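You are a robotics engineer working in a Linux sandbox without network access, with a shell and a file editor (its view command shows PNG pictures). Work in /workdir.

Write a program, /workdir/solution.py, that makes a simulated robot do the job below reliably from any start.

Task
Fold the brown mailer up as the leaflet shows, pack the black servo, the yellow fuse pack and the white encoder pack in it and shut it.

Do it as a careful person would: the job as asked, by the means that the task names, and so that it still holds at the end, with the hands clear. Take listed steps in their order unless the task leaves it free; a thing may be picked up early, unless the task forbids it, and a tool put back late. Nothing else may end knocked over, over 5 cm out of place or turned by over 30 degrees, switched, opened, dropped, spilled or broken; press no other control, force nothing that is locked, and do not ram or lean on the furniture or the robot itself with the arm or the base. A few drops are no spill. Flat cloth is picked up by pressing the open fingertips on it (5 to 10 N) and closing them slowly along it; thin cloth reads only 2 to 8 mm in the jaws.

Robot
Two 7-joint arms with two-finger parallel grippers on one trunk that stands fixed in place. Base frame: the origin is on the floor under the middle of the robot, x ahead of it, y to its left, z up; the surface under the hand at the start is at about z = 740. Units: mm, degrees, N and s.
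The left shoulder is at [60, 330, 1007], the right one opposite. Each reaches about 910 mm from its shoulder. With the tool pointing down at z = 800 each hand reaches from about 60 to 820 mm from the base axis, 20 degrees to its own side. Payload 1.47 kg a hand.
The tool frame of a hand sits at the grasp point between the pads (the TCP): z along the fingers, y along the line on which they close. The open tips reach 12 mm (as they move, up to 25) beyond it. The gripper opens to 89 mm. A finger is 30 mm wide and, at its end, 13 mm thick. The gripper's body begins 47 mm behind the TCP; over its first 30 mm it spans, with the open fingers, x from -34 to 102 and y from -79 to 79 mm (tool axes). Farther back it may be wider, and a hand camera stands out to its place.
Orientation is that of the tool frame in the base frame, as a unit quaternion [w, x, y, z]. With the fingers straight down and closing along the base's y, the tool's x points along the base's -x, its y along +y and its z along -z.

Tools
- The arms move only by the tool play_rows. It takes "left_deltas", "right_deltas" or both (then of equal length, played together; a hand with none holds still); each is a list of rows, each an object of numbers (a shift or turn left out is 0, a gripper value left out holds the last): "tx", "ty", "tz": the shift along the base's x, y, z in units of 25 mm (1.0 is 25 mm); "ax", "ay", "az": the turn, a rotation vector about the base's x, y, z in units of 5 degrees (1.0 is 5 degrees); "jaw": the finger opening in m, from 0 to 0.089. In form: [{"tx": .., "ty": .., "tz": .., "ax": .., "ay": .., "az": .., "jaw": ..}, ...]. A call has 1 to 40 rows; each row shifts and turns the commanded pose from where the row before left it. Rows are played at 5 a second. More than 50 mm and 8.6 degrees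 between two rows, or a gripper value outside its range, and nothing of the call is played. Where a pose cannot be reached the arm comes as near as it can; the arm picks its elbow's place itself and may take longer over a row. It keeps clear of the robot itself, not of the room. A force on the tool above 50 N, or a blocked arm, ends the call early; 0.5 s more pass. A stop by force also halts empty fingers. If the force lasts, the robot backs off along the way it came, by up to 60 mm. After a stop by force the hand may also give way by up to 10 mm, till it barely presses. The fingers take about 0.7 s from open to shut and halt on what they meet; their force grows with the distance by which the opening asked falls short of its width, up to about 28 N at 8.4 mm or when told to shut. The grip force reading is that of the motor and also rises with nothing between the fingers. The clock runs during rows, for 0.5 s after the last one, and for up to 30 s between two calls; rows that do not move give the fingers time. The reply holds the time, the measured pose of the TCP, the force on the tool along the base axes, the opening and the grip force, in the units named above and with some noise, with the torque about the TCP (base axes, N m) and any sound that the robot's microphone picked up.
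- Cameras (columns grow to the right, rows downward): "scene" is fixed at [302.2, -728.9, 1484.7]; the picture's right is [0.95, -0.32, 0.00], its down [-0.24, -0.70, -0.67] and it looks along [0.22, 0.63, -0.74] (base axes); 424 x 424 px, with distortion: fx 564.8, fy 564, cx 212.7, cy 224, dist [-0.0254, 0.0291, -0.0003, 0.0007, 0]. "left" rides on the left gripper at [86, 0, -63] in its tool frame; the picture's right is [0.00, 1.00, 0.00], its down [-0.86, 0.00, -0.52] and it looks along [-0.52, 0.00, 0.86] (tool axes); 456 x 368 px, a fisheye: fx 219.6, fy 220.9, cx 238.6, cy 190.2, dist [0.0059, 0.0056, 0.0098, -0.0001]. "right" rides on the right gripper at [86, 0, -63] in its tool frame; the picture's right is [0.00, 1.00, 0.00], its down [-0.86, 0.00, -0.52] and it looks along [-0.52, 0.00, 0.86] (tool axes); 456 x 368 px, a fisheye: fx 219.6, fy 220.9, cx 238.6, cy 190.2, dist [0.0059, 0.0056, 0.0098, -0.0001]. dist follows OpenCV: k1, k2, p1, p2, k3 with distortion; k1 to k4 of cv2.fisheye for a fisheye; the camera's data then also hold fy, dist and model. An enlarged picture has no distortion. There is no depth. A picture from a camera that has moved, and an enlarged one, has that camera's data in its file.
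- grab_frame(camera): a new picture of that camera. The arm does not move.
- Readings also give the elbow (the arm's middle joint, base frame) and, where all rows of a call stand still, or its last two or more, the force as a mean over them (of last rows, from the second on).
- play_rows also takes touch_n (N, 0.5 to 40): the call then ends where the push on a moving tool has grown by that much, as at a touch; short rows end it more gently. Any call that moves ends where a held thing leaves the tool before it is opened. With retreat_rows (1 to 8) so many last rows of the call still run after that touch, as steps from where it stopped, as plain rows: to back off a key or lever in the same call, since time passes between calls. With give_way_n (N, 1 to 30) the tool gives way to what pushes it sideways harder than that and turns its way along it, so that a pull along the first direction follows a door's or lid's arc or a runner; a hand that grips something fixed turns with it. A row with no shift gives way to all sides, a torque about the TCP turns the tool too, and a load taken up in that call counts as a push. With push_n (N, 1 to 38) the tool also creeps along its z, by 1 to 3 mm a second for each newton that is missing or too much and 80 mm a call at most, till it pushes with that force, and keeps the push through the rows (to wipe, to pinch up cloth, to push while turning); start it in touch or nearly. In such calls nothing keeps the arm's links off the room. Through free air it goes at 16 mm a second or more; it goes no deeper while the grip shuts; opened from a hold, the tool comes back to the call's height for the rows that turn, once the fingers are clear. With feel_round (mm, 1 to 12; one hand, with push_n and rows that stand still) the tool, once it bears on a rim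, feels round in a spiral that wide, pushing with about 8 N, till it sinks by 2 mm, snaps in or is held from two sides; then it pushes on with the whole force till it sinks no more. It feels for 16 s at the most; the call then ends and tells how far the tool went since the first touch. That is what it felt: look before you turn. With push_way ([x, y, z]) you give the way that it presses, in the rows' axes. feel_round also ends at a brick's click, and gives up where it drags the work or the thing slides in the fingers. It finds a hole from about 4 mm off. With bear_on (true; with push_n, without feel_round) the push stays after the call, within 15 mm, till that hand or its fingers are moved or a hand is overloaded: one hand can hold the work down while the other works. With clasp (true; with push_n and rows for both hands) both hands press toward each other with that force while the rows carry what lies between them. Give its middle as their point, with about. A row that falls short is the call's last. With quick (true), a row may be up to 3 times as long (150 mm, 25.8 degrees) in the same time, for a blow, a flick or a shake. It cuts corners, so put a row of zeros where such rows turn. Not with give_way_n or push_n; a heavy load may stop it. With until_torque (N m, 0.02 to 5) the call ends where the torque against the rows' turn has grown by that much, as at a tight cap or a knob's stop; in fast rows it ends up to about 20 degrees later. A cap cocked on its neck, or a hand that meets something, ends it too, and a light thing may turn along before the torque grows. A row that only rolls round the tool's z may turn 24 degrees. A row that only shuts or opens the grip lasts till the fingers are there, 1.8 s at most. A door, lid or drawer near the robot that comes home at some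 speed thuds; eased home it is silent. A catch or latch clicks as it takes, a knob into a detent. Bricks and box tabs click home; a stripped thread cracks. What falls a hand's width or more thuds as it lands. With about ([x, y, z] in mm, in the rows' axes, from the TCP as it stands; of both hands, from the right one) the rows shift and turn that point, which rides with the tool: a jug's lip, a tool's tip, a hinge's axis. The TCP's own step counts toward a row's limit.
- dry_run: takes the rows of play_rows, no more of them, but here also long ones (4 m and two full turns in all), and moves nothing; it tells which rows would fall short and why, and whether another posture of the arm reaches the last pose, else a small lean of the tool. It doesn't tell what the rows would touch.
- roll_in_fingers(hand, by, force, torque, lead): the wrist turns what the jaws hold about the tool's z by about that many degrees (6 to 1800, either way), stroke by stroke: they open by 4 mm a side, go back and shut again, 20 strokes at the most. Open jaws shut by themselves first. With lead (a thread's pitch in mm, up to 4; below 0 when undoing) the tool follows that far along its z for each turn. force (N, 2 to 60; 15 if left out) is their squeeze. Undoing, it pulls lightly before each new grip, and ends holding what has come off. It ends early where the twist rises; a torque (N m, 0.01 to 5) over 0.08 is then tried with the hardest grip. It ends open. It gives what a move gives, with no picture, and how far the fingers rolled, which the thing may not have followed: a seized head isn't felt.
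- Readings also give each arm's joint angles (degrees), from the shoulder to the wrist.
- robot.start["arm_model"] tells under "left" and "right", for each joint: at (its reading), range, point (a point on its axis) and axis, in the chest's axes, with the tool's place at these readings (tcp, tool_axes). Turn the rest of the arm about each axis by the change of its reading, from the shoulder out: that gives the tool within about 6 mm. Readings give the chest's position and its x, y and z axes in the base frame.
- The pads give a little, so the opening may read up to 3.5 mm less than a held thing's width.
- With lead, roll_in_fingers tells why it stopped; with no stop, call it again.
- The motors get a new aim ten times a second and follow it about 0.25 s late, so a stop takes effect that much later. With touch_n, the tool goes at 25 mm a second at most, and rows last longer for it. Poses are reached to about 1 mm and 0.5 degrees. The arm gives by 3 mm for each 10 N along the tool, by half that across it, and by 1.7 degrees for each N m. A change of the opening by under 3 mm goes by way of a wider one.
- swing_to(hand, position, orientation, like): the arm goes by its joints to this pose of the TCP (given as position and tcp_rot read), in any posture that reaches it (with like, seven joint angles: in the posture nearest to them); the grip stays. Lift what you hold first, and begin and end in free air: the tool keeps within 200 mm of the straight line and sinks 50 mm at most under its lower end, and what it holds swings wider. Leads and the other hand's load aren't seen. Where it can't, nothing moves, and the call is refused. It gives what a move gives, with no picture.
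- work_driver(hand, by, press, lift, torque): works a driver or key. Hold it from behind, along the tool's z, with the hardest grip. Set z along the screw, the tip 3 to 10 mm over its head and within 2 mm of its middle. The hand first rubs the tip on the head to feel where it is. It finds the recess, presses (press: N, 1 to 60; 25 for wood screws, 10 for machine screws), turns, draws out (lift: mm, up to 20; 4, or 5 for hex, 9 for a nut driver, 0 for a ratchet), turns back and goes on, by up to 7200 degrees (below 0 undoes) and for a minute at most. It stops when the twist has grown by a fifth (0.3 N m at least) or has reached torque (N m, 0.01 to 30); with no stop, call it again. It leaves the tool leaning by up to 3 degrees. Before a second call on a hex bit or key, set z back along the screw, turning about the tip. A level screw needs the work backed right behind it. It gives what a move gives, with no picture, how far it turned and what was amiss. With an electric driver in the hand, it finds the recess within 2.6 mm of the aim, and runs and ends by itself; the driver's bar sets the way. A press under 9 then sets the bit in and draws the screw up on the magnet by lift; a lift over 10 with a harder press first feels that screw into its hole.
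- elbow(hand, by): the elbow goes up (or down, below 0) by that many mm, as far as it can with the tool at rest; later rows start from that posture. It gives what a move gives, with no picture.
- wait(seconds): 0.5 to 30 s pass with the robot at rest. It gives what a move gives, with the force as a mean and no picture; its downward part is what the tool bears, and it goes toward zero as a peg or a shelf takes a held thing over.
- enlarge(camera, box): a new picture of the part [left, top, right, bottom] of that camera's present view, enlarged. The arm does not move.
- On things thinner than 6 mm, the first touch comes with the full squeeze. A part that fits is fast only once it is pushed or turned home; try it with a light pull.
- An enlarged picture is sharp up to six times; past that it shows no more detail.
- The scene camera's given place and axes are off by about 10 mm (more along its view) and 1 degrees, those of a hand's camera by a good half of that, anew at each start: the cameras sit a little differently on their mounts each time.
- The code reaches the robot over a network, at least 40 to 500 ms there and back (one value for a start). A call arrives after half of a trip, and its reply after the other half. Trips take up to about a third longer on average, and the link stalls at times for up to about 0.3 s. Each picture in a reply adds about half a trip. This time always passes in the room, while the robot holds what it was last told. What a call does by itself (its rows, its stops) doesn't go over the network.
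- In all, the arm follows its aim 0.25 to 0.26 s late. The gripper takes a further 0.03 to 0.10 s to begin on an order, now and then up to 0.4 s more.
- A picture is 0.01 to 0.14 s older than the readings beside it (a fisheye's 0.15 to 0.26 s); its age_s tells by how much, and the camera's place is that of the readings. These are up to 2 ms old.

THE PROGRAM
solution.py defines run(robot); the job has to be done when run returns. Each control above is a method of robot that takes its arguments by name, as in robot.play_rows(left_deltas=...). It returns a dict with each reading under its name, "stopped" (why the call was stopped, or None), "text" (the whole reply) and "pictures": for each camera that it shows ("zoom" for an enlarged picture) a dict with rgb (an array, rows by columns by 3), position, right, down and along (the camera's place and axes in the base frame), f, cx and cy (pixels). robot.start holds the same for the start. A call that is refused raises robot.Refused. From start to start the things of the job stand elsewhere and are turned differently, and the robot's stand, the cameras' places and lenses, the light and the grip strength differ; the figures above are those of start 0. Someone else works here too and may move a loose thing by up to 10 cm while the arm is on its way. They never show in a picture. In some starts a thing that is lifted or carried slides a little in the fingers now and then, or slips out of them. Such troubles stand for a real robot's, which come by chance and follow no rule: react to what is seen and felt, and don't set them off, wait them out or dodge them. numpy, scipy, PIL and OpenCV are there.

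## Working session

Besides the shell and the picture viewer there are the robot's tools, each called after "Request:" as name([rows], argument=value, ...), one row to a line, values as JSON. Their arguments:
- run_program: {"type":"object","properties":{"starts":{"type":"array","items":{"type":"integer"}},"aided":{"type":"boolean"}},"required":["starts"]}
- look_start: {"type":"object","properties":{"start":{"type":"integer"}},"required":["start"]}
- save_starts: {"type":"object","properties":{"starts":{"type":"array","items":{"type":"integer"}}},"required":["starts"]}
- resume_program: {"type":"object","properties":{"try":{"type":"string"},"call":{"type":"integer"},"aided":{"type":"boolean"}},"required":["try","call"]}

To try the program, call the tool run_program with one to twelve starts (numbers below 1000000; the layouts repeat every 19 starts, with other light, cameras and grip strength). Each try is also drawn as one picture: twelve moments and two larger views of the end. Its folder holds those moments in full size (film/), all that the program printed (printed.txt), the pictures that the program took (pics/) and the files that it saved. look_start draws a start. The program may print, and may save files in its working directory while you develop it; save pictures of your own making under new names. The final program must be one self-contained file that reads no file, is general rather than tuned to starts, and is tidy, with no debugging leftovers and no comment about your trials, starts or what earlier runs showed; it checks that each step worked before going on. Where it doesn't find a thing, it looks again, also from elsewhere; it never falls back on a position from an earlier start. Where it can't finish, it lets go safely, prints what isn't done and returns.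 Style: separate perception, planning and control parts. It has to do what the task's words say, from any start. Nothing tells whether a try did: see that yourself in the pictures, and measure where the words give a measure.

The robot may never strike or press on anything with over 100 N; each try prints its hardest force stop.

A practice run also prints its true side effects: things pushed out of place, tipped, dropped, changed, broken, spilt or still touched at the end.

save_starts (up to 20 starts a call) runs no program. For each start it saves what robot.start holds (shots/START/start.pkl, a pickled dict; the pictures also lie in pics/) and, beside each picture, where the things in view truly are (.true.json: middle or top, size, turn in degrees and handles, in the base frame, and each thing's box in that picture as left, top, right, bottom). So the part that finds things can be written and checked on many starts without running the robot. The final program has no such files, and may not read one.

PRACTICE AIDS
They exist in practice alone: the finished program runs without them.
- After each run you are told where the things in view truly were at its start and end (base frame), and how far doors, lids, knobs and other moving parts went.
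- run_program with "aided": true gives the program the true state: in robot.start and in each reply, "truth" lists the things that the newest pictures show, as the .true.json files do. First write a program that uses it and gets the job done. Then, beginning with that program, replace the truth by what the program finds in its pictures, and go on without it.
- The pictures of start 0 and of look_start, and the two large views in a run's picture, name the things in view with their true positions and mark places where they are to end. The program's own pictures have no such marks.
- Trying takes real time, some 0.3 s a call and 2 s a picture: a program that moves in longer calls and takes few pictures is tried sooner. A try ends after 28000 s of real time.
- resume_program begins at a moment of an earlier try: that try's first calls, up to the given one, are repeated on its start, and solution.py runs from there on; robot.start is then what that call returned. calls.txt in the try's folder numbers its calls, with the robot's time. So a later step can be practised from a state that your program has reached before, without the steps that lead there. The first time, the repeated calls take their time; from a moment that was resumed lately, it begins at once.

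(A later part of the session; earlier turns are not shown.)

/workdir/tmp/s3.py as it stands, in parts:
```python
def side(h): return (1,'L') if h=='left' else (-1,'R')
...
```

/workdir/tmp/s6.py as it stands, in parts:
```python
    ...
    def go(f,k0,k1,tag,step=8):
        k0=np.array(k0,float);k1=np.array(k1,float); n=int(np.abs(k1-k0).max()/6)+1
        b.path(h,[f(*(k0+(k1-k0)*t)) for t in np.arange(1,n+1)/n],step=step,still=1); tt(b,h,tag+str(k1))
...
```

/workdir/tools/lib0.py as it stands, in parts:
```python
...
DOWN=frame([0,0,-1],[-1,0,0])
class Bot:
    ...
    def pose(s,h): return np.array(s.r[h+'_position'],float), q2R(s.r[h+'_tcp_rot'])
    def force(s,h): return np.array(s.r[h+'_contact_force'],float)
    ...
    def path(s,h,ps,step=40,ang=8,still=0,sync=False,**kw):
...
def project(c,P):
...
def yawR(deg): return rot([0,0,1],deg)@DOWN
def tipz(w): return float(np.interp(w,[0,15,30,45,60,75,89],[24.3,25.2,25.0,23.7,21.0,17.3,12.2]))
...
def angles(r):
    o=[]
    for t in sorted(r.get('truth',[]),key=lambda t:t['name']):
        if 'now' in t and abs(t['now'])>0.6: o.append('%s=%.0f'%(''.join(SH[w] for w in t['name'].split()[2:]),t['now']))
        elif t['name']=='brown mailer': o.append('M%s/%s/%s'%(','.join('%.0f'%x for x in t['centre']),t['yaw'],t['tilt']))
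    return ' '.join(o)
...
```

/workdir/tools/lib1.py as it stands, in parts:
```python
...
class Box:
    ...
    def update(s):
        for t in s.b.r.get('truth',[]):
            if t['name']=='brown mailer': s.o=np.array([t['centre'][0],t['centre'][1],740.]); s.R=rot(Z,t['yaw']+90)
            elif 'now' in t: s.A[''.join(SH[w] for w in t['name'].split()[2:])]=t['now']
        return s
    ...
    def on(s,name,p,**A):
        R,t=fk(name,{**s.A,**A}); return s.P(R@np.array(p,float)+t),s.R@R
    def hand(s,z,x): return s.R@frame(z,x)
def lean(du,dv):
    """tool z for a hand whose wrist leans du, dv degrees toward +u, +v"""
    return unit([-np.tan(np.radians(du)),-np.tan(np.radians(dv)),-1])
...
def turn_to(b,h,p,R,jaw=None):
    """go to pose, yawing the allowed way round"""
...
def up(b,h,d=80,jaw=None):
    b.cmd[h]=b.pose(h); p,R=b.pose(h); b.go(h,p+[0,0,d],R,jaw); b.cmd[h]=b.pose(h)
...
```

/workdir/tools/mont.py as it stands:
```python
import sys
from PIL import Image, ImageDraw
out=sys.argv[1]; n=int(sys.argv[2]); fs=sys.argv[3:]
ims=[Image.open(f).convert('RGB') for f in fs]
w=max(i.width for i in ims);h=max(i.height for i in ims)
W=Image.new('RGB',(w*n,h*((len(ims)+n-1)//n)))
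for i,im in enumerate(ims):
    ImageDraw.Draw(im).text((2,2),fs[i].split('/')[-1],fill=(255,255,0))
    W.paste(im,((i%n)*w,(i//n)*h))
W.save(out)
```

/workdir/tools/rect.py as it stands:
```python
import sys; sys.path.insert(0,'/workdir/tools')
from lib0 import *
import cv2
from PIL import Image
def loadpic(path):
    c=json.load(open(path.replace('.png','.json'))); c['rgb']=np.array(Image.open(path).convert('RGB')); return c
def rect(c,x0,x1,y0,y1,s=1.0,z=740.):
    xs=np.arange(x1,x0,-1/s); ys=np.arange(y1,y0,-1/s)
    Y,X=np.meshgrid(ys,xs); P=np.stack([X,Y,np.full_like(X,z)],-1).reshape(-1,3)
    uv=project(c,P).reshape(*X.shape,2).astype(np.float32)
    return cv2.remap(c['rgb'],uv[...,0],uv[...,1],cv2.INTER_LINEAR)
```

View /workdir/start0/pics/000_scene.png

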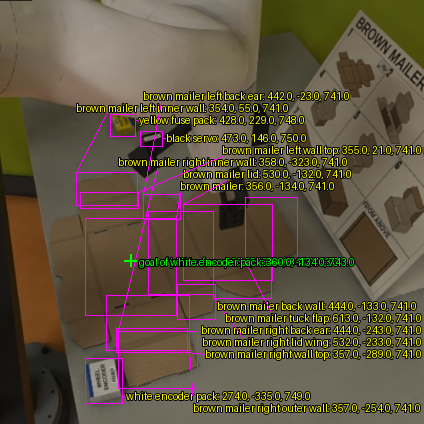

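```bash
cd /workdir && ls runs | tail -20; ls runs/046_start0/pics runs/046_start13/pics; cat shots/0/pics/000_scene.true.json | head -c 5000; echo; cat runs/046_start0/pics/003_left.json 2>/dev/null
```

```text
029_start9
030_start9
031_start9
032_start9
033_start9
034_start9
035_start9
036_start9
037_start9
038_start9
039_start9
040_start9
041_start9
042_start9
043_start9
044_start9
045_start9
046_start0
046_start1
046_start13
runs/046_start0/pics:
000_left.json
000_left.png
000_right.json
000_right.png
000_scene.json
000_scene.png
003_left.json
003_left.png
007_left.json
007_left.png
011_left.json
011_left.png
014_left.json
014_left.png
018_left.json
018_left.png
021_left.json
021_left.png
024_right.json
024_right.png
027_right.json
027_right.png
031_right.json
031_right.png
035_right.json
035_right.png
038_right.json
038_right.png
042_right.json
042_right.png
044_scene.json
044_scene.png

runs/046_start13/pics:
000_left.json
000_left.png
000_right.json
000_right.png
000_scene.json
000_scene.png
003_left.json
003_left.png
007_left.json
007_left.png
011_left.json
011_left.png
014_left.json
014_left.png
018_left.json
018_left.png
022_left.json
022_left.png
024_right.json
024_right.png
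028_right.json
028_right.png
031_right.json
031_right.png
035_right.json
035_right.png
039_right.json
039_right.png
042_right.json
042_right.png
045_scene.json
045_scene.png
{"time_s": 0.0, "things": [{"name": "brown mailer", "centre": [356.0, -134.0, 741.0], "size": [176.0, 113.0, 3.0], "yaw": -90.0, "tilt": 0, "foot_top_z": [740.0, 743.0], "box": [85, 218, 176, 315]}, {"name": "black servo", "centre": [473.0, 146.0, 750.0], "size": [54.0, 40.0, 20.0], "yaw": -175.0, "tilt": 0, "foot_top_z": [740.0, 760.0], "box": [140, 131, 162, 146]}, {"name": "brown mailer inside", "top": [360.0, -134.0, 743.0], "size": [132.0, 86.0], "yaw": -90.0}, {"name": "yellow fuse pack", "centre": [428.0, 229.0, 748.0], "size": [56.0, 36.0, 17.0], "yaw": -87.0, "tilt": 0, "foot_top_z": [740.0, 757.0], "box": [110, 114, 135, 136]}, {"name": "white encoder pack", "centre": [274.0, -335.0, 749.0], "size": [52.0, 42.0, 19.0], "yaw": 87.0, "tilt": 0, "foot_top_z": [740.0, 759.0], "box": [85, 358, 122, 403]}, {"name": "brown mailer right back ear", "centre": [444.0, -243.0, 741.0], "handles": [[440.0, -262.0, 741.0]], "moves": "turns", "axis": [-1.0, -0.01, 0.0], "pivot": [445.0, -218.0, 741.0], "now": 0.0, "shut_open": [90.0, 0.0], "box": [177, 284, 215, 319]}, {"name": "brown mailer right lid wing", "centre": [532.0, -233.0, 741.0], "handles": [[543.0, -255.0, 741.0]], "moves": "turns", "axis": [-1.0, -0.01, 0.0], "pivot": [529.0, -209.0, 741.0], "now": 0.0, "shut_open": [90.0, 0.0], "box": [213, 263, 271, 298]}, {"name": "brown mailer back wall", "centre": [444.0, -133.0, 741.0], "moves": "turns", "axis": [0.01, -1.0, 0.0], "pivot": [412.0, -133.0, 741.0], "now": -0.0, "shut_open": [90.0, 0.0], "box": [148, 211, 213, 294]}, {"name": "brown mailer right outer wall", "centre": [357.0, -254.0, 741.0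], "moves": "turns", "axis": [-1.0, -0.01, 0.0], "pivot": [357.0, -222.0, 741.0], "now": -0.0, "shut_open": [90.0, 0.0], "box": [106, 295, 189, 350]}, {"name": "brown mailer right wall top", "centre": [357.0, -289.0, 741.0], "moves": "turns", "axis": [-1.0, -0.01, 0.0], "pivot": [357.0, -285.0, 741.0], "now": 0.0, "shut_open": [90.0, 0.0], "box": [116, 328, 187, 352]}, {"name": "brown mailer lid", "centre": [530.0, -132.0, 741.0], "moves": "turns", "axis": [0.01, -1.0, 0.0], "pivot": [475.0, -133.0, 741.0], "now": -0.0, "shut_open": [90.0, 0.0], "box": [183, 204, 272, 280]}, {"name": "brown mailer right inner wall", "centre": [358.0, -323.0, 741.0], "handles": [[358.0, -346.0, 741.0]], "moves": "turns", "axis": [-1.0, -0.01, 0.0], "pivot": [357.0, -292.0, 741.0], "now": 0.0, "shut_open": [90.0, 0.0], "box": [118, 331, 197, 388]}, {"name": "brown mailer left inner wall", "centre": [354.0, 55.0, 741.0], "handles": [[354.0, 79.0, 741.0]], "moves": "turns", "axis": [1.0, 0.01, 0.0], "pivot": [355.0, 24.0, 741.0], "now": 0.0, "shut_open": [90.0, 0.0], "box": [76, 172, 137, 205]}, {"name": "brown mailer left wall top", "centre": [355.0, 21.0, 741.0], "moves": "turns", "axis": [1.0, 0.01, 0.0], "pivot": [355.0, 18.0, 741.0], "now": 0.0, "shut_open": [90.0, 0.0], "box": [80, 192, 138, 208]}, {"name": "brown mailer tuck flap", "centre": [613.0, -132.0, 741.0], "handles": [[633.0, -131.0, 741.0]], "moves": "turns", "axis": [0.01, -1.0, 0.0], "pivot": [585.0, -132.0, 741.0], "now": -0.0, "shut_open": [90.0, 0.0], "box": [245, 197, 297, 261]}, {"name": "brown mailer left back ear", "centre": [442.0, -23.0, 741.0], "handles": [[438.0, -4.0, 741.0]], "moves": "turns", "axis": [1.0, 0.01, 0.0], "pivot": [444.0, -48.0, 741.0], "now": 0.0, "shut_open": [90.0, 0.0], "box": [143, 194, 180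, 219]}]}
{"position": [244.2, 259.5, 1043.2], "right": [0.0009, 1.0, -0.0007], "down": [0.856, -0.0005, 0.5171], "along": [0.5171, -0.0011, -0.856], "f": 219.6, "cx": 238.6, "cy": 190.2, "fy": 220.9, "dist": [0.0059, 0.0056, 0.0098, -0.0001], "model": "fisheye", "age_s": 0.218}
```

```bash
cd /workdir && python3 tools/mont.py tmp/a.png 3 runs/046_start13/pics/0{03,07,11,14,18,22}_left.png runs/046_start13/pics/0{24,28,31}_right.png && python3 tools/mont.py tmp/b.png 3 runs/046_start1/pics/*_left.png runs/046_start1/pics/044_scene.png 2>&1 | tail -1; ls runs/046_start1/pics
```

```text
FileNotFoundError: [Errno 2] No such file or directory: 'runs/046_start1/pics/044_scene.png'
000_left.json
000_left.png
000_right.json
000_right.png
000_scene.json
000_scene.png
003_left.json
003_left.png
007_left.json
007_left.png
011_left.json
011_left.png
014_left.json
014_left.png
018_left.json
018_left.png
022_left.json
022_left.png
024_right.json
024_right.png
028_right.json
028_right.png
031_right.json
031_right.png
035_right.json
035_right.png
039_right.json
039_right.png
042_right.json
042_right.png
045_scene.json
045_scene.png
```

View /workdir/tmp/a.png

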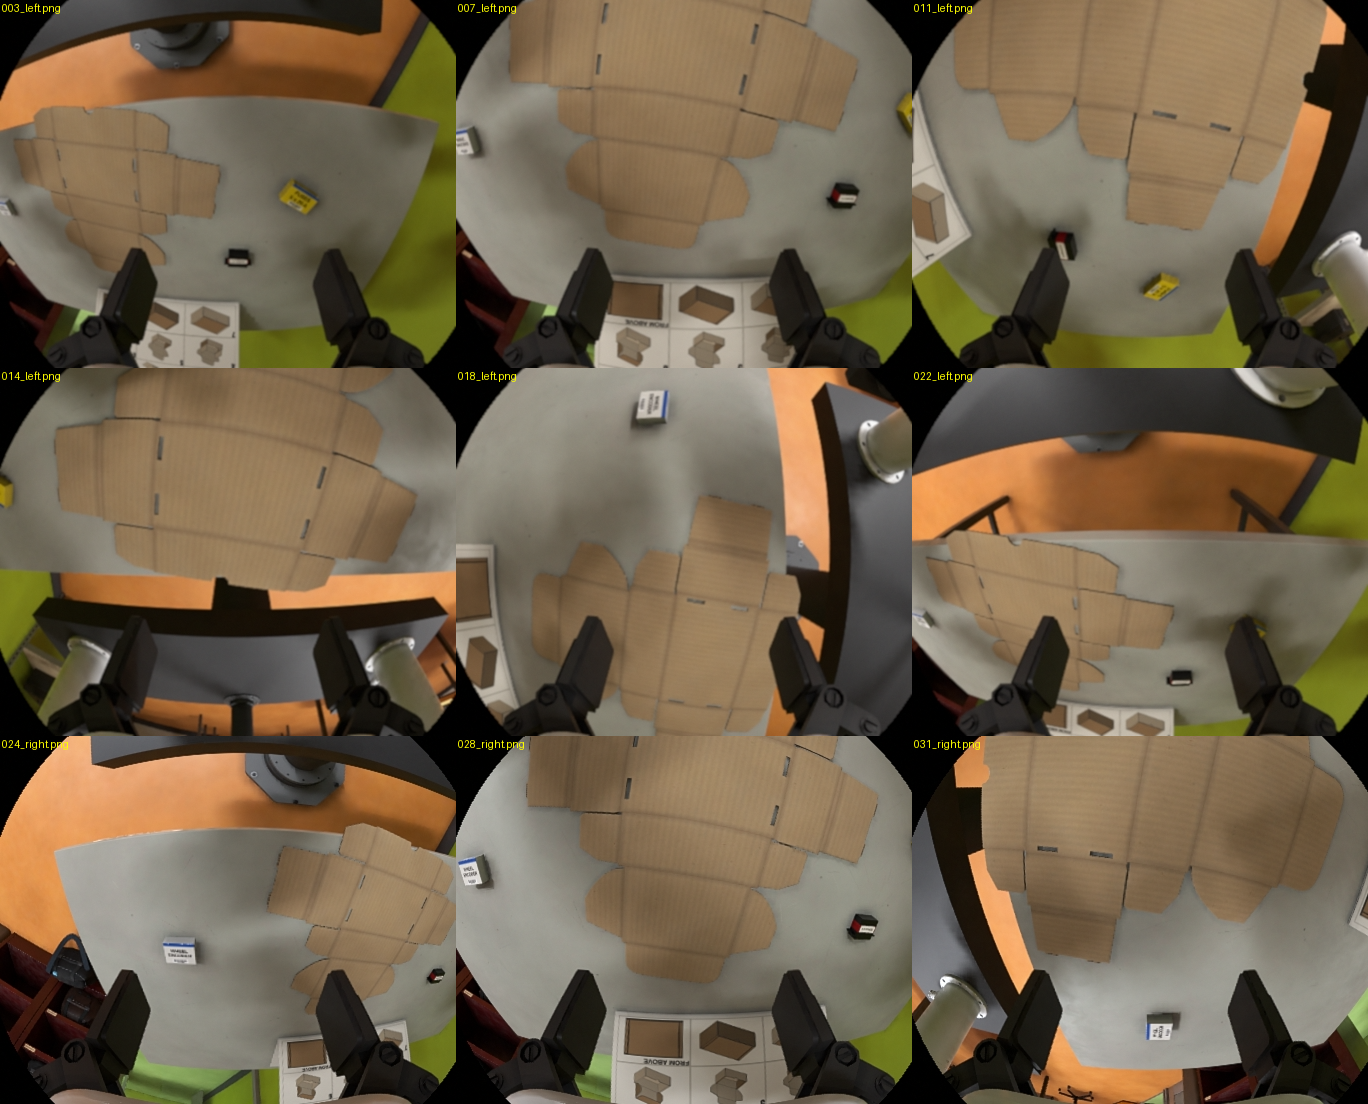

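```bash
cd /workdir && cat > tmp/g.py <<'E'
import sys; sys.path.insert(0,'tools')
from rect import *
fs=['runs/046_start13/pics/014_left.png','runs/046_start13/pics/018_left.png','runs/046_start13/pics/011_left.png','runs/046_start13/pics/003_left.png','runs/046_start13/pics/035_right.png','runs/046_start13/pics/039_right.png']
import os
ims=[]
for f in fs:
    c=loadpic(f); im=(255*(c['rgb']/255.)**0.5).astype(np.uint8); im=cv2.resize(im,None,fx=1.4,fy=1.4,interpolation=cv2.INTER_CUBIC)
    for z,col in ((740,(255,0,0)),(700,(0,255,0))):
      for x in (150,):
        P=np.array([[x,y,z] for y in np.arange(-400,401,10.)]); uv=project(c,P)*1.4
        for p in uv: cv2.circle(im,(int(p[0]),int(p[1])),1,col,-1)
    ims.append(im); print(f,c['position'])
Image.fromarray(np.vstack([np.hstack(ims[:3]),np.hstack(ims[3:])])).save('tmp/a.png')
for i in range(19):
    s=pickle.load(open('shots/%d/start.pkl'%i,'rb')); print(i,s['chest position'],s['left_position'],s['right_position'],np.round(s['chest axes'][0],3))
E
python3 tmp/g.py; cat runs/046_start13/printed.txt | tail; ls runs/046_start13
```

```text
runs/046_start13/pics/014_left.png [437.1, 12.4, 962.9]
runs/046_start13/pics/018_left.png [411.0, -131.5, 1027.2]
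runs/046_start13/pics/011_left.png [451.2, 45.3, 963.0]
runs/046_start13/pics/003_left.png [244.3, 260.9, 1042.7]
runs/046_start13/pics/035_right.png [435.8, 12.2, 963.3]
runs/046_start13/pics/039_right.png [410.5, 155.7, 1028.1]
0 [-0.0, -0.1, 1007.0] [440.9, 140.6, 993.0] [474.4, -245.2, 975.3] [ 1. -0.  0.]
1 [0.1, 0.1, 1007.1] [404.2, 225.3, 1063.9] [437.0, -152.3, 1021.1] [ 1. -0.  0.]
2 [0.1, 0.1, 1007.2] [482.8, 394.3, 983.9] [444.5, -128.1, 992.4] [1. 0. 0.]
3 [0.1, 0.0, 1007.2] [446.8, 121.0, 989.5] [406.0, -222.1, 1035.3] [ 1. -0.  0.]
4 [-0.1, -0.1, 1007.0] [428.5, 175.0, 1056.8] [438.5, -148.1, 1039.4] [ 1. -0.  0.]
5 [-0.3, 0.0, 1007.2] [379.7, 95.3, 1061.8] [424.9, -255.5, 1017.0] [ 1. -0.  0.]
6 [-0.1, 0.0, 1007.1] [432.7, 163.7, 1028.7] [420.8, -192.3, 1041.7] [ 1. -0.  0.]
7 [0.1, 0.0, 1007.1] [455.0, 222.5, 1024.1] [559.8, -298.8, 1011.9] [ 1. -0.  0.]
8 [0.1, 0.1, 1007.2] [396.8, 546.8, 1068.5] [393.5, -243.4, 1070.3] [ 1. -0.  0.]
9 [-0.0, -0.1, 1007.1] [445.3, 125.5, 989.5] [424.9, -183.6, 1023.7] [ 1. -0.  0.]
10 [-0.0, -0.0, 1007.0] [412.4, 209.9, 1079.6] [482.2, -185.3, 974.0] [ 1. -0.  0.]
11 [-0.1, 0.1, 1007.0] [504.8, 205.4, 974.8] [440.7, -141.8, 1055.9] [ 1. -0.  0.]
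12 [-0.2, 0.1, 1007.1] [448.1, 115.8, 1019.1] [452.4, -293.3, 1039.4] [ 1. -0.  0.]
13 [0.1, -0.0, 1006.9] [392.7, 244.8, 1055.1] [451.8, -99.7, 1019.6] [1. 0. 0.]
14 [-0.2, 0.1, 1007.0] [455.5, 82.4, 1022.8] [428.3, -331.3, 1051.4] [ 1. -0.  0.]
15 [-0.0, -0.0, 1007.0] [446.5, 121.9, 1014.9] [441.2, -262.0, 1017.6] [ 1. -0.  0.]
16 [-0.1, 0.1, 1007.0] [414.4, 206.1, 1040.1] [424.1, -185.4, 1043.7] [ 1. -0.  0.]
17 [-0.2, -0.0, 1007.1] [427.4, 177.6, 1038.6] [428.6, -175.2, 1050.3] [ 1. -0.  0.]
18 [-0.1, -0.2, 1006.9] [378.9, 99.7, 1081.3] [478.0, -328.0, 1037.5] [ 1. -0.  0.]
calls.txt
film
film.png
pics
printed.txt
solution.py
```

View /workdir/tmp/a.png

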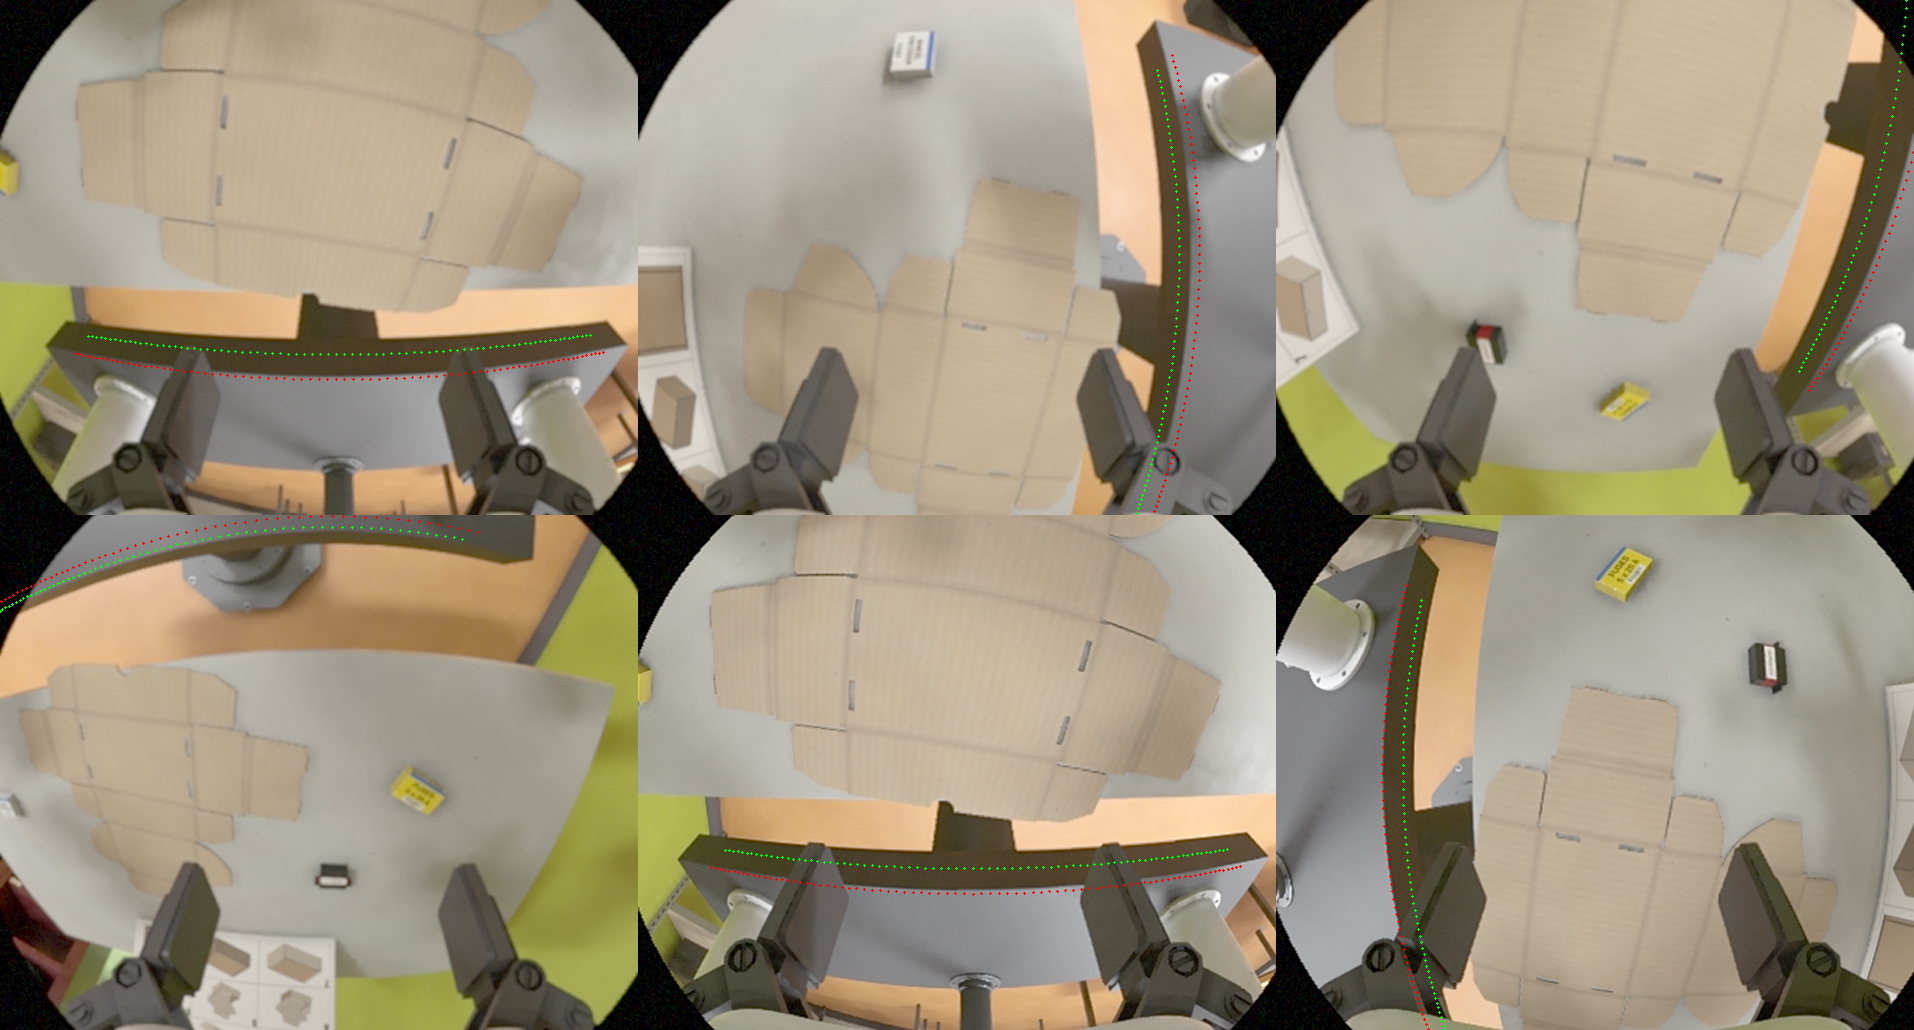

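```bash
cd /workdir && python3 - <<'E'
import json,numpy as np
for i in range(19):
    T={}
    for c in ('scene','left','right'):
        for t in json.load(open(f'shots/{i}/pics/000_{c}.true.json'))['things']: T[t['name']]=t
    o=[]
    for n,s in (('brown mailer',0),('black servo',1),('yellow fuse pack',1),('white encoder pack',-1)):
        if n in T:
            c=T[n]['centre']; o.append('%s(%d,%d,%d)%s'%(n.split()[1][:3],c[0],c[1],T[n]['yaw']+(90 if s==0 else 0),'' if s==0 else ' d%d'%np.hypot(c[0]-60,c[1]-330*s)))
    print(i,' '.join(o))
E
tail -5 runs/041_start9/calls.txt; cat tools/mk.sh
cat > tmp/e.py <<'E'

def run(robot):
    b=Bot(robot); b.r=robot.wait(seconds=0.5); robot.grab_frame(camera='scene'); b.r=robot.wait(seconds=0.5); B=Box(b)
    print(angles(b.r), b.pose('left')[0], b.pose('right')[0], B.o)
    T={t['name']:t for t in b.r['truth']}
    up(b,'right',20); b.go('right',[400,-300,980],b.pose('right')[1]); turn_to(b,'right',np.array([400,-300,980.]),DOWN,89)
    b.go('left',[400,250,980],b.pose('left')[1]); turn_to(b,'left',np.array([400,250,980.]),DOWN,89)
    d=robot.dry_run(left_deltas=[dict(tx=20.),dict(az=-20.)]); print({k:v for k,v in d.items() if k!='truth'})
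    d=robot.dry_run(left_deltas=[dict(tx=2.)]); print({k:v for k,v in d.items() if k!='truth'})
    for n,h in (('black servo','left'),('yellow fuse pack','left'),('white encoder pack','right')):
        c=np.array(T[n]['centre']); print(n,T[n])
        b.go(h,c+[0,0,90],DOWN,89,still=2); robot.grab_frame(camera=h); robot.enlarge(camera=h,box=[178,130,298,226])
        if n=='black servo':
            turn_to(b,h,c+[0,0,90],yawR(120)); robot.enlarge(camera=h,box=[178,130,298,226]); turn_to(b,h,c+[0,0,90],DOWN)
    b.go('right',[400,-300,980],DOWN); b.go('left',[400,250,980],DOWN)
    b.r=robot.wait(seconds=0.5); B.update()
    for v,w,ln,u in ((30,62,-12,-15),(36,46,-12,-10),(24,62,-15,22),(20,70,0,-15)):
        R=B.hand(lean(ln,0),-X); off=R[:,2]*tipz(w)
        b.go('left',B.P([u-20,v,110])-off,R,w); b.go('left',B.P([u,v,50])-off,R,w); b.go('left',B.P([u,v,0])-off,R,step=3,touch_n=2.5)
        print(v,w,ln,u,'tip z',(b.pose('left')[0]+off)[2]-740,b.force('left'),angles(b.r)); up(b,'left',70); B.update()
E
sh tools/mk.sh
```

```text
0 mai(356,-134,0) ser(473,146,-175) d452 fus(428,229,-87) d381 enc(274,-335,87) d214
1 mai(542,-58,30) ser(568,365,-113) d509 fus(611,239,115) d558 enc(464,-270,-50) d408
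2 mai(370,71,-5) ser(630,319,90) d570 fus(548,302,38) d488 enc(505,-306,-89) d445
3 mai(464,-23,-31) ser(431,192,79) d395 fus(533,248,-68) d480 enc(472,-480,12) d438
4 mai(559,-42,-34) ser(548,271,51) d491 fus(459,298,174) d400 enc(555,-302,59) d495
5 mai(486,-107,13) ser(406,130,-164) d399 fus(581,128,176) d558 enc(612,-467,2) d568
6 mai(514,-12,-11) ser(710,186,-64) d665 fus(465,246,150) d413 enc(621,-316,-107) d561
7 mai(554,-49,-12) ser(540,223,-98) d491 fus(662,222,168) d611 enc(507,-340,-96) d447
8 mai(518,-137,25) ser(680,66,44) d673 fus(745,184,179) d700 enc(541,-477,97) d502
9 mai(539,-54,0) ser(510,264,41) d454 fus(620,228,67) d569 enc(613,-462,-114) d568
10 mai(439,-20,-33) ser(621,246,-92) d567 fus(558,401,-103) d503 enc(457,-241,-17) d406
11 mai(412,-31,-7) ser(370,215,97) d330 fus(469,246,25) d417 enc(479,-317,18) d419
12 mai(560,-87,26) ser(602,128,-3) d578 fus(512,193,55) d472 enc(553,-337,104) d493
13 mai(391,11,-10) ser(578,263,-94) d522 fus(431,362,58) d372 enc(469,-353,88) d409
14 mai(421,-145,19) ser(416,158,-179) d395 fus(335,174,59) d316 enc(438,-420,-81) d388
15 mai(501,-184,29) ser(593,147,-179) d563 fus(769,83,81) d750 enc(490,-406,-22) d436
16 mai(470,-2,17) ser(423,255,-151) d370 fus(505,242,174) d453 enc(513,-372,179) d454
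17 mai(549,28,15) ser(609,293,-54) d550 fus(627,204,-6) d580 enc(585,-264,-19) d529
18 mai(527,-149,-37) ser(447,171,180) d418 fus(659,92,120) d644 enc(472,-446,170) d428
181 362.9 s play_rows
182 364.0 s play_rows
183 364.1 s grab_frame
184 365.2 s wait
185 365.3 s enlarge
cd /workdir; cat tools/lib0.py tools/lib1.py tmp/s?.py tmp/e.py > solution.py; python3 -c "import ast;ast.parse(open('solution.py').read())"
```

Request:
resume_program(try="041_start9", call=184, aided=true)

```text
start 9: the program ran to its end; ended at 426 s after 41 calls; force stops 0; side effects: none; picture: runs/047_start9/film.png
truly, at the start (base frame, mm): brown mailer middle [539.0, -54.0, 741.0], turned -90.0 degrees; black servo middle [510.0, 264.0, 750.0], turned 41.0 degrees; brown mailer inside top [543.0, -54.0, 743.0], turned -90.0 degrees; yellow fuse pack middle [620.0, 228.0, 748.0], turned 67.0 degrees; white encoder pack middle [613.0, -462.0, 749.0], turned -114.0 degrees; brown mailer left front ear middle [452.0, 56.0, 741.0], turned to -0.0 degrees (shut 90.0, open 0.0); brown mailer left inner wall middle [538.0, 135.0, 741.0], turned to 0.0 degrees (shut 90.0, open 0.0); brown mailer left wall top middle [538.0, 101.0, 741.0], turned to 0.0 degrees (shut 90.0, open 0.0); brown mailer left outer wall middle [538.0, 66.0, 741.0], turned to -0.0 degrees (shut 90.0, open 0.0); brown mailer right front ear middle [453.0, -164.0, 741.0], turned to -0.0 degrees (shut 90.0, open 0.0); brown mailer right outer wall middle [539.0, -174.0, 741.0], turned to -0.0 degrees (shut 90.0, open 0.0); brown mailer right wall top middle [539.0, -209.0, 741.0], turned to 0.0 degrees (shut 90.0, open 0.0); brown mailer front wall middle [451.0, -54.0, 741.0], turned to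 0.0 degrees (shut 90.0, open 0.0); brown mailer right inner wall middle [540.0, -243.0, 741.0], turned to 0.0 degrees (shut 90.0, open 0.0); brown mailer left back ear middle [625.0, 57.0, 741.0], turned to 0.0 degrees (shut 90.0, open 0.0); brown mailer right back ear middle [626.0, -163.0, 741.0], turned to 0.0 degrees (shut 90.0, open 0.0)
truly, at the end (base frame, mm): brown mailer middle [474.0, -20.0, 741.0], turned -94.0 degrees; black servo middle [510.0, 264.0, 750.0], turned 41.0 degrees; brown mailer inside top [478.0, -20.0, 743.0], turned -94.0 degrees; yellow fuse pack middle [620.0, 228.0, 748.0], turned 67.0 degrees; white encoder pack middle [613.0, -462.0, 749.0], turned -114.0 degrees; brown mailer left wall top middle [480.0, 65.0, 805.0], turned to 85.4 degrees (shut 90.0, open 0.0); brown mailer lid middle [536.0, -24.0, 859.0], turned to 1.2 degrees (shut 90.0, open 0.0); brown mailer front wall middle [416.0, -15.0, 773.0], turned to 86.8 degrees (shut 90.0, open 0.0); brown mailer left inner wall middle [480.0, 62.0, 774.0], turned to 93.9 degrees (shut 90.0, open 0.0); brown mailer left outer wall middle [480.0, 69.0, 773.0], turned to 89.5 degrees (shut 90.0, open 0.0); brown mailer back wall middle [532.0, -24.0, 773.0], turned to 86.4 degrees (shut 90.0, open 0.0); brown mailer left back ear middle [513.0, 63.0, 773.0], turned to 89.5 degrees (shut 90.0, open 0.0); brown mailer right wall top middle [467.0, -105.0, 805.0], turned to 86.5 degrees (shut 90.0, open 0.0); brown mailer left lid wing middle [544.0, 76.0, 860.0], turned to 0.1 degrees (shut 90.0, open 0.0); brown mailer right inner wall middle [468.0, -101.0, 774.0], turned to 92.8 degrees (shut 90.0, open 0.0); brown mailer right front ear middle [434.0, -102.0, 773.0], turned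 to 89.5 degrees (shut 90.0, open 0.0)
truly, parts that move: brown mailer left front ear turns from 90 (shut) to 0 (open) degrees: -0 at the start, -0 to 89.5 on the way, 89.5 at the end; brown mailer left inner wall turns from 90 (shut) to 0 (open) degrees: 0 at the start, 0 to 93.9 on the way, 93.9 at the end; brown mailer left wall top turns from 90 (shut) to 0 (open) degrees: 0 at the start, 0 to 85.4 on the way, 85.4 at the end; brown mailer left outer wall turns from 90 (shut) to 0 (open) degrees: -0 at the start, -0 to 89.5 on the way, 89.5 at the end; brown mailer right front ear turns from 90 (shut) to 0 (open) degrees: -0 at the start, -0 to 89.5 on the way, 89.5 at the end; brown mailer right outer wall turns from 90 (shut) to 0 (open) degrees: -0 at the start, -0 to 89.5 on the way, 89.5 at the end; brown mailer right wall top turns from 90 (shut) to 0 (open) degrees: 0 at the start, 0 to 86.5 on the way, 86.5 at the end; brown mailer front wall turns from 90 (shut) to 0 (open) degrees: 0 at the start, 0 to 86.8 on the way, 86.8 at the end
M473,-20,741/-94.0/0 bw=86 fw=87 lid=1 Rbe=90 Rfe=90 Riw=93 Row=90 Rwt=86 [544.6  91.4 970.2] [ 473.8 -103.4  882.8] [473. -20. 740.]
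{'stopped': None, 'text': 'left hand would fall short: row 1, 2 (row 1: the arm is stretched; short by 159.0 mm and 0.0 degrees; no clear posture reaches the last pose from here)', 'left hand would fall short': 'row 1, 2 (row 1: the arm is stretched; short by 159.0 mm and 0.0 degrees; no clear posture reaches the last pose from here)', 'pictures': {}}
{'stopped': None, 'text': 'every row is in reach', 'every row is in reach': '', 'pictures': {}}
black servo {'name': 'black servo', 'centre': [510.0, 264.0, 750.0], 'size': [54.0, 40.0, 20.0], 'yaw': 41.0, 'tilt': 0, 'foot_top_z': [740.0, 760.0]}
yellow fuse pack {'name': 'yellow fuse pack', 'centre': [620.0, 228.0, 748.0], 'size': [56.0, 36.0, 17.0], 'yaw': 67.0, 'tilt': 0, 'foot_top_z': [740.0, 757.0]}
white encoder pack {'name': 'white encoder pack', 'centre': [613.0, -462.0, 749.0], 'size': [52.0, 42.0, 19.0], 'yaw': -114.0, 'tilt': 0, 'foot_top_z': [740.0, 759.0]}
30 62 -12 -15 tip z 20.741453200952037 [-0.6  1.3 -0.6] M473,-20,741/-94.0/0 bw=86 fw=87 Lbe=90 Low=90 Lwt=85 lid=1 Rfe=90 Riw=93 Rwt=86
36 46 -12 -10 tip z 19.593968430740915 [-0.3 -0.1  0. ] M473,-20,741/-94.0/0 bw=86 fw=87 Lbe=90 Low=90 Lwt=85 lid=1 Rfe=90 Riw=93 Rwt=86
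24 62 -15 22 tip z 18.592081055565473 [-0.1 -0.1  0.6] M474,-20,741/-94.0/0 bw=86 fw=87 Lbe=90 Low=90 Lwt=85 lid=1 Rfe=90 Riw=93 Rwt=86
20 70 0 -15 tip z 14.866666666666674 [-0.5 -0.1 -0.1] M474,-20,741/-94.0/0 bw=86 fw=87 Lbe=90 Low=90 Lwt=85 lid=1 Rfe=90 Riw=93 Rwt=86
```

```bash
cd /workdir && ls runs/047_start9/pics | grep png | tr '\n' ' '; python3 tools/mont.py tmp/a.png 4 $(ls runs/047_start9/pics/*.png | tail -7); python3 -c "
from PIL import Image; print(Image.open('/workdir/tmp/a.png').size)"
```

```text
229_scene.png 239_left.png 240_zoom.png 242_zoom.png 246_left.png 247_zoom.png 249_right.png 250_zoom.png (1824, 912)
```

View /workdir/tmp/a.png

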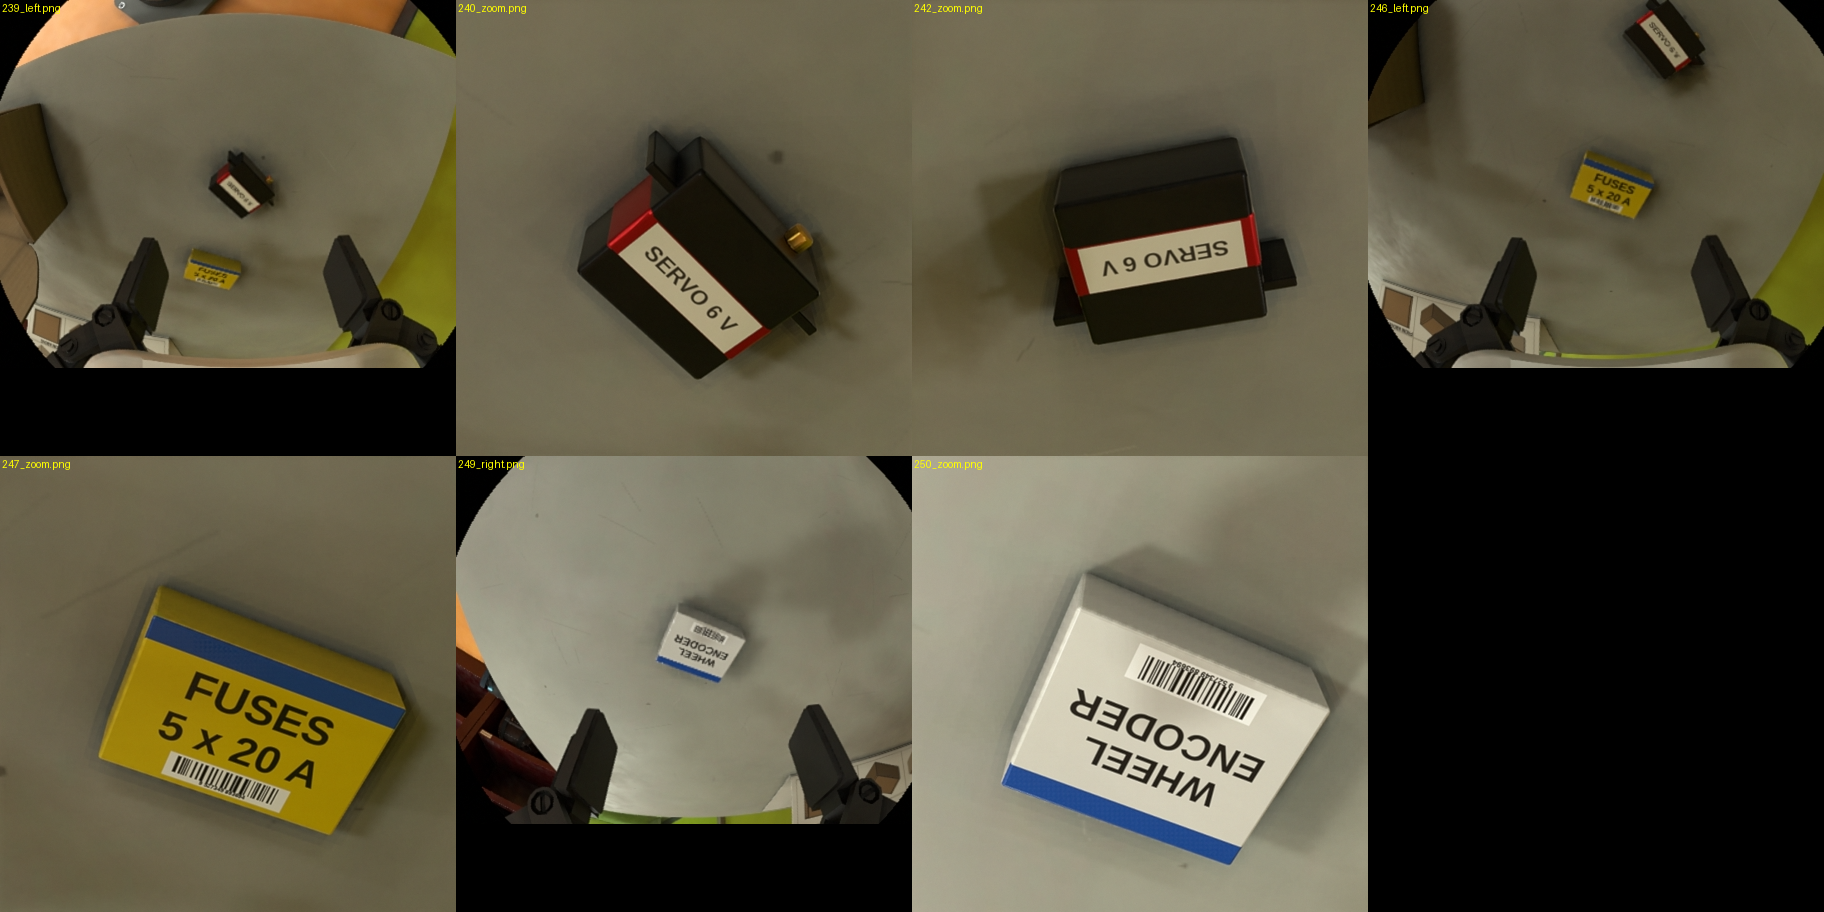

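```bash
mkdir -p /workdir/src && cd /workdir && stat -c '%y %n' runs/046_start*/pics/000_left.png runs/046_start*/calls.txt runs/046_start*/film.png
cat > src/10_geometry.py <<'E'
"""Folds a roll-end mailer from its flat blank, packs three things in it and shuts it.

Units are mm, degrees and N. The mailer's frame has its origin on the table under the middle
of the base panel, with u toward the lid, v to the left and z up.
"""
import itertools
from collections import namedtuple

import cv2
import numpy as np
from scipy.spatial.transform import Rotation


# =============================================================================================
# Geometry and models
# =============================================================================================

X, Y, Z = np.eye(3)
TABLE_Z = 740.0
HANDS = ("left", "right")
SIDE = {"left": 1, "right": -1}
OTHER = {"left": "right", "right": "left"}


class Setback(Exception):
    """A step went wrong in a way that another attempt may mend."""


class Unfinished(Exception):
    """The job can't be carried on."""


def sin(degrees):
    return np.sin(np.radians(degrees))


def cos(degrees):
    return np.cos(np.radians(degrees))


def tan(degrees):
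    return np.tan(np.radians(degrees))


def wrap(degrees, period=360):
    return (degrees + period / 2) % period - period / 2


def ramp(x, keys, values):
    return float(np.interp(x, keys, values))


def unit(vector):
    vector = np.asarray(vector, float)
    return vector / np.linalg.norm(vector, axis=-1, keepdims=True)


def turn(axis, degrees=1.0):
    """Rotation matrix of the rotation vector axis * degrees."""
    return cv2.Rodrigues(np.radians(np.asarray(axis, float) * degrees))[0]


def rotation_vector(matrix):
    return Rotation.from_matrix(matrix).as_rotvec(degrees=True)


def frame(z, x):
    """Right-handed axes with the given z and with x as near to the given one as can be."""
    z = unit(z)
    x = unit(np.asarray(x, float) - z * (z @ x))
    return np.column_stack([x, np.cross(z, x), z])


class Pose(namedtuple("Pose", "p R jaw")):
    """Place and axes of a tool, and the opening of its fingers (None: as it is)."""

    def moved(self, *shift):
        return self._replace(p=self.p + np.ravel(shift))

    def backed(self, distance):
        return self.moved(-self.R[:, 2] * distance)

    def opened(self, jaw):
        return self._replace(jaw=jaw)

    def turned(self, rotation, about):
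        return Pose(about + rotation @ (self.p - about), rotation @ self.R, self.jaw)


# ---- The hands

def camera_way(hand, heading):
    """Where a hand's camera stands: 0 toward the robot, 90 toward the other arm."""
    return np.array([-cos(heading), -SIDE[hand] * sin(heading), 0.0])


def hand_axes(hand, heading=0, ahead=0, outward=0):
    """Axes of a hand that points down, its wrist leaning ahead and to its own side."""
    return frame([-tan(ahead), -SIDE[hand] * tan(outward), -1], camera_way(hand, heading))


def split_axes(hand, R):
    """The lean (a level rotation vector) and the heading that make up a hand's axes."""
    axis = np.cross(-Z, R[:, 2])
    size = np.linalg.norm(axis)
    lean = axis / max(size, 1e-9) * np.degrees(np.arctan2(size, -R[2, 2]))
    x = turn(lean).T @ R[:, 0]
    return lean, np.degrees(np.arctan2(-SIDE[hand] * x[1], -x[0]))


def tip_reach(jaw):
    """How far the fingertips reach beyond the TCP."""
    return ramp(jaw, [0, 15, 30, 45, 60, 75, 89], [24.3, 25.2, 25.0, 23.7, 21.0, 17.3, 12.2])


def tips_at(point, R, jaw=0):
    """The pose that has the point midway between the fingertips."""
    return Pose(np.asarray(point, float) - R[:, 2] * tip_reach(jaw), R, jaw)


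def touching(point, R, way, jaw=0):
    """The pose whose foremost fingertip corner, seen along the way, is at the point."""
    corner = np.clip((R.T @ way)[:2] / 0.1, -1, 1) * [15, 6.5 + jaw / 2]
    return tips_at(point - R[:, :2] @ corner, R, jaw)


def hand_blocks(jaw):
    """Corners (low, high) of blocks in the tool frame that enclose a hand."""
    tip, half = tip_reach(jaw), jaw / 2
    finger = [((-15, half, tip - 38), (15, half + 6.5, tip)),
              ((-8, half + 6.5, tip - 48), (8, half + 13, tip - 9)),
              ((-12, half + 2, tip - 68), (12, half + 30, tip - 48)),
              ((-6, 50, -88), (6, 86, -44))]
    body = [((-20, -50, -78), (28, 50, -48)), ((-56, -45, -152), (37, 45, -78)),
            ((-45, -45, -300), (45, 45, -152)), ((36, -15, -125), (102, 15, -60))]
    blocks = np.array(finger + list(np.array(finger) * [1, -1, 1]) + body, float)
    return blocks.min(axis=1), blocks.max(axis=1)


# ---- The mailer

CARD = 2.8
Panel = namedtuple("Panel", "parent hinge axis outline")


def blank_panels():
    """The panels of the flat blank, each with the crease about which it folds up."""
    def both_halves(half):
        return half + [(u, -v) for u, v in reversed(half)]

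    panels = {
        "base": Panel(None, (0, 0), Y, both_halves([(-56, 88), (56, 88)])),
        "front wall": Panel("base", (-56, 0), Y, both_halves(
            [(-108, 0.1), (-111.2, 7.8), (-119, 11), (-119, 85), (-56, 85)])),
        "back wall": Panel("base", (56, 0), -Y, both_halves([(56, 85), (119, 85)])),
        "lid": Panel("back wall", (119, 0), -Y, both_halves([(119, 77), (229, 77)])),
        "tuck flap": Panel("lid", (229, 0), -Y, both_halves(
            [(229, 72.3), (266, 72.3), (273.7, 70.8), (280.1, 66.4), (284.5, 60), (286, 52.3)]))}
    ear = [(117, 85), (115.3, 112), (101, 137), (62.5, 137), (59.3, 134), (59.3, 85)]
    inner = [(54, 158.5), (51, 219), (41, 219), (40, 222.5), (20, 222.5), (19, 219)]
    for hand, s in SIDE.items():
        for name, parent, hinge, outline in (
                ("front ear", "front wall", 85, [(-u, v) for u, v in ear]),
                ("back ear", "back wall", 85, ear),
                ("outer wall", "base", 88, [(-58, 88), (58, 88), (58, 151.5), (-58, 151.5)]),
                ("wall top", f"{hand} outer wall", 151.5,
                 [(-55, 151.5), (55, 151.5), (55, 158.5), (-55, 158.5)]),
                ("inner wall", f"{hand} wall top", 158.5,
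                 inner + [(-u, v) for u, v in reversed(inner)]),
                ("lid wing", "lid", 77, [(122, 77), (124, 88), (131, 99), (142, 111), (156, 122),
                                         (169, 130.5), (204, 130.5), (222.5, 77)])):
            panels[f"{hand} {name}"] = Panel(parent, (0, hinge * s), X * s,
                                             [(u, v * s) for u, v in outline])
    return panels


PANELS = blank_panels()


class Mailer(dict):
    """State of the mailer: x, y, yaw, how far it rocks onto its back, and each crease's angle."""

    def __missing__(self, key):
        return 0.0

    def but(self, changes):
        return Mailer({**self, **changes})

    @property
    def origin(self):
        return np.array([self["x"], self["y"], TABLE_Z])

    @property
    def axes(self):
        return turn(Z, self["yaw"])

    def folds(self):
        """For each panel, the rotation and shift from the flat blank to the mailer's frame."""
        found = {}
        for name, panel in PANELS.items():
            R, t = found.get(panel.parent, (np.eye(3), np.zeros(3)))
            hinge, fold = np.array([*panel.hinge, CARD / 2]), turn(panel.axis, self[name])
            found[name] = R @ fold, R @ (hinge - fold @ hinge) + t
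        return found

    def spot(self, name, u, v, depth=0.0):
        """A point of a panel, at a depth from its outside, and the panel's axes."""
        R, t = self.folds()[name]
        return R @ [u, v, depth] + t, R

    def placed(self):
        """For each panel, the rotation and shift from the flat blank to the base frame."""
        rock, heel = turn(Y, self["rock"]), np.array([56.0, 0, 0])
        axes, origin = self.axes @ rock, self.origin + self.axes @ (heel - rock @ heel)
        return {name: (axes @ R, axes @ t + origin) for name, (R, t) in self.folds().items()}

    def to_base(self, pose):
        return Pose(self.origin + self.axes @ pose.p, self.axes @ pose.R, pose.jaw)

    def from_base(self, point):
        return self.axes.T @ (point - self.origin)


# ---- The things to pack

SIZES = {"black servo": (54, 40, 20), "yellow fuse pack": (56, 36, 17),
         "white encoder pack": (52, 42, 19)}


class Thing(namedtuple("Thing", "name x y yaw size")):
    """A thing at rest; its size is given along its yaw, across it and upward."""

    @property
    def foot(self):
        return np.array([self.x, self.y, TABLE_Z])
E
python3 - <<'E'
import pickle,numpy as np
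a=pickle.load(open('/workdir/shots/9/start.pkl','rb'))['arm_model']
for h in a: print(h,a[h]['range'],a[h]['at'])
E
```

```text
1970-01-01 00:00:00.000000000 +0000 runs/046_start0/pics/000_left.png
1970-01-01 00:00:00.000000000 +0000 runs/046_start1/pics/000_left.png
1970-01-01 00:00:00.000000000 +0000 runs/046_start13/pics/000_left.png
1970-01-01 00:00:00.000000000 +0000 runs/046_start0/calls.txt
1970-01-01 00:00:00.000000000 +0000 runs/046_start1/calls.txt
1970-01-01 00:00:00.000000000 +0000 runs/046_start13/calls.txt
1970-01-01 00:00:00.000000000 +0000 runs/046_start0/film.png
1970-01-01 00:00:00.000000000 +0000 runs/046_start1/film.png
1970-01-01 00:00:00.000000000 +0000 runs/046_start13/film.png
left [[-175.0, 175.0], [-116.0, 118.0], [-175.0, 175.0], [-3.0, 181.0], [-175.0, 175.0], [-95.0, 178.0], [-175.0, 175.0]] [40.36, -7.3, -11.85, 121.04, -1.64, 66.11, -150.75]
right [[-175.0, 175.0], [-116.0, 118.0], [-175.0, 175.0], [-3.0, 181.0], [-175.0, 175.0], [-95.0, 178.0], [-175.0, 175.0]] [81.55, -27.55, -49.55, 123.54, -21.27, 76.12, -139.23]
```

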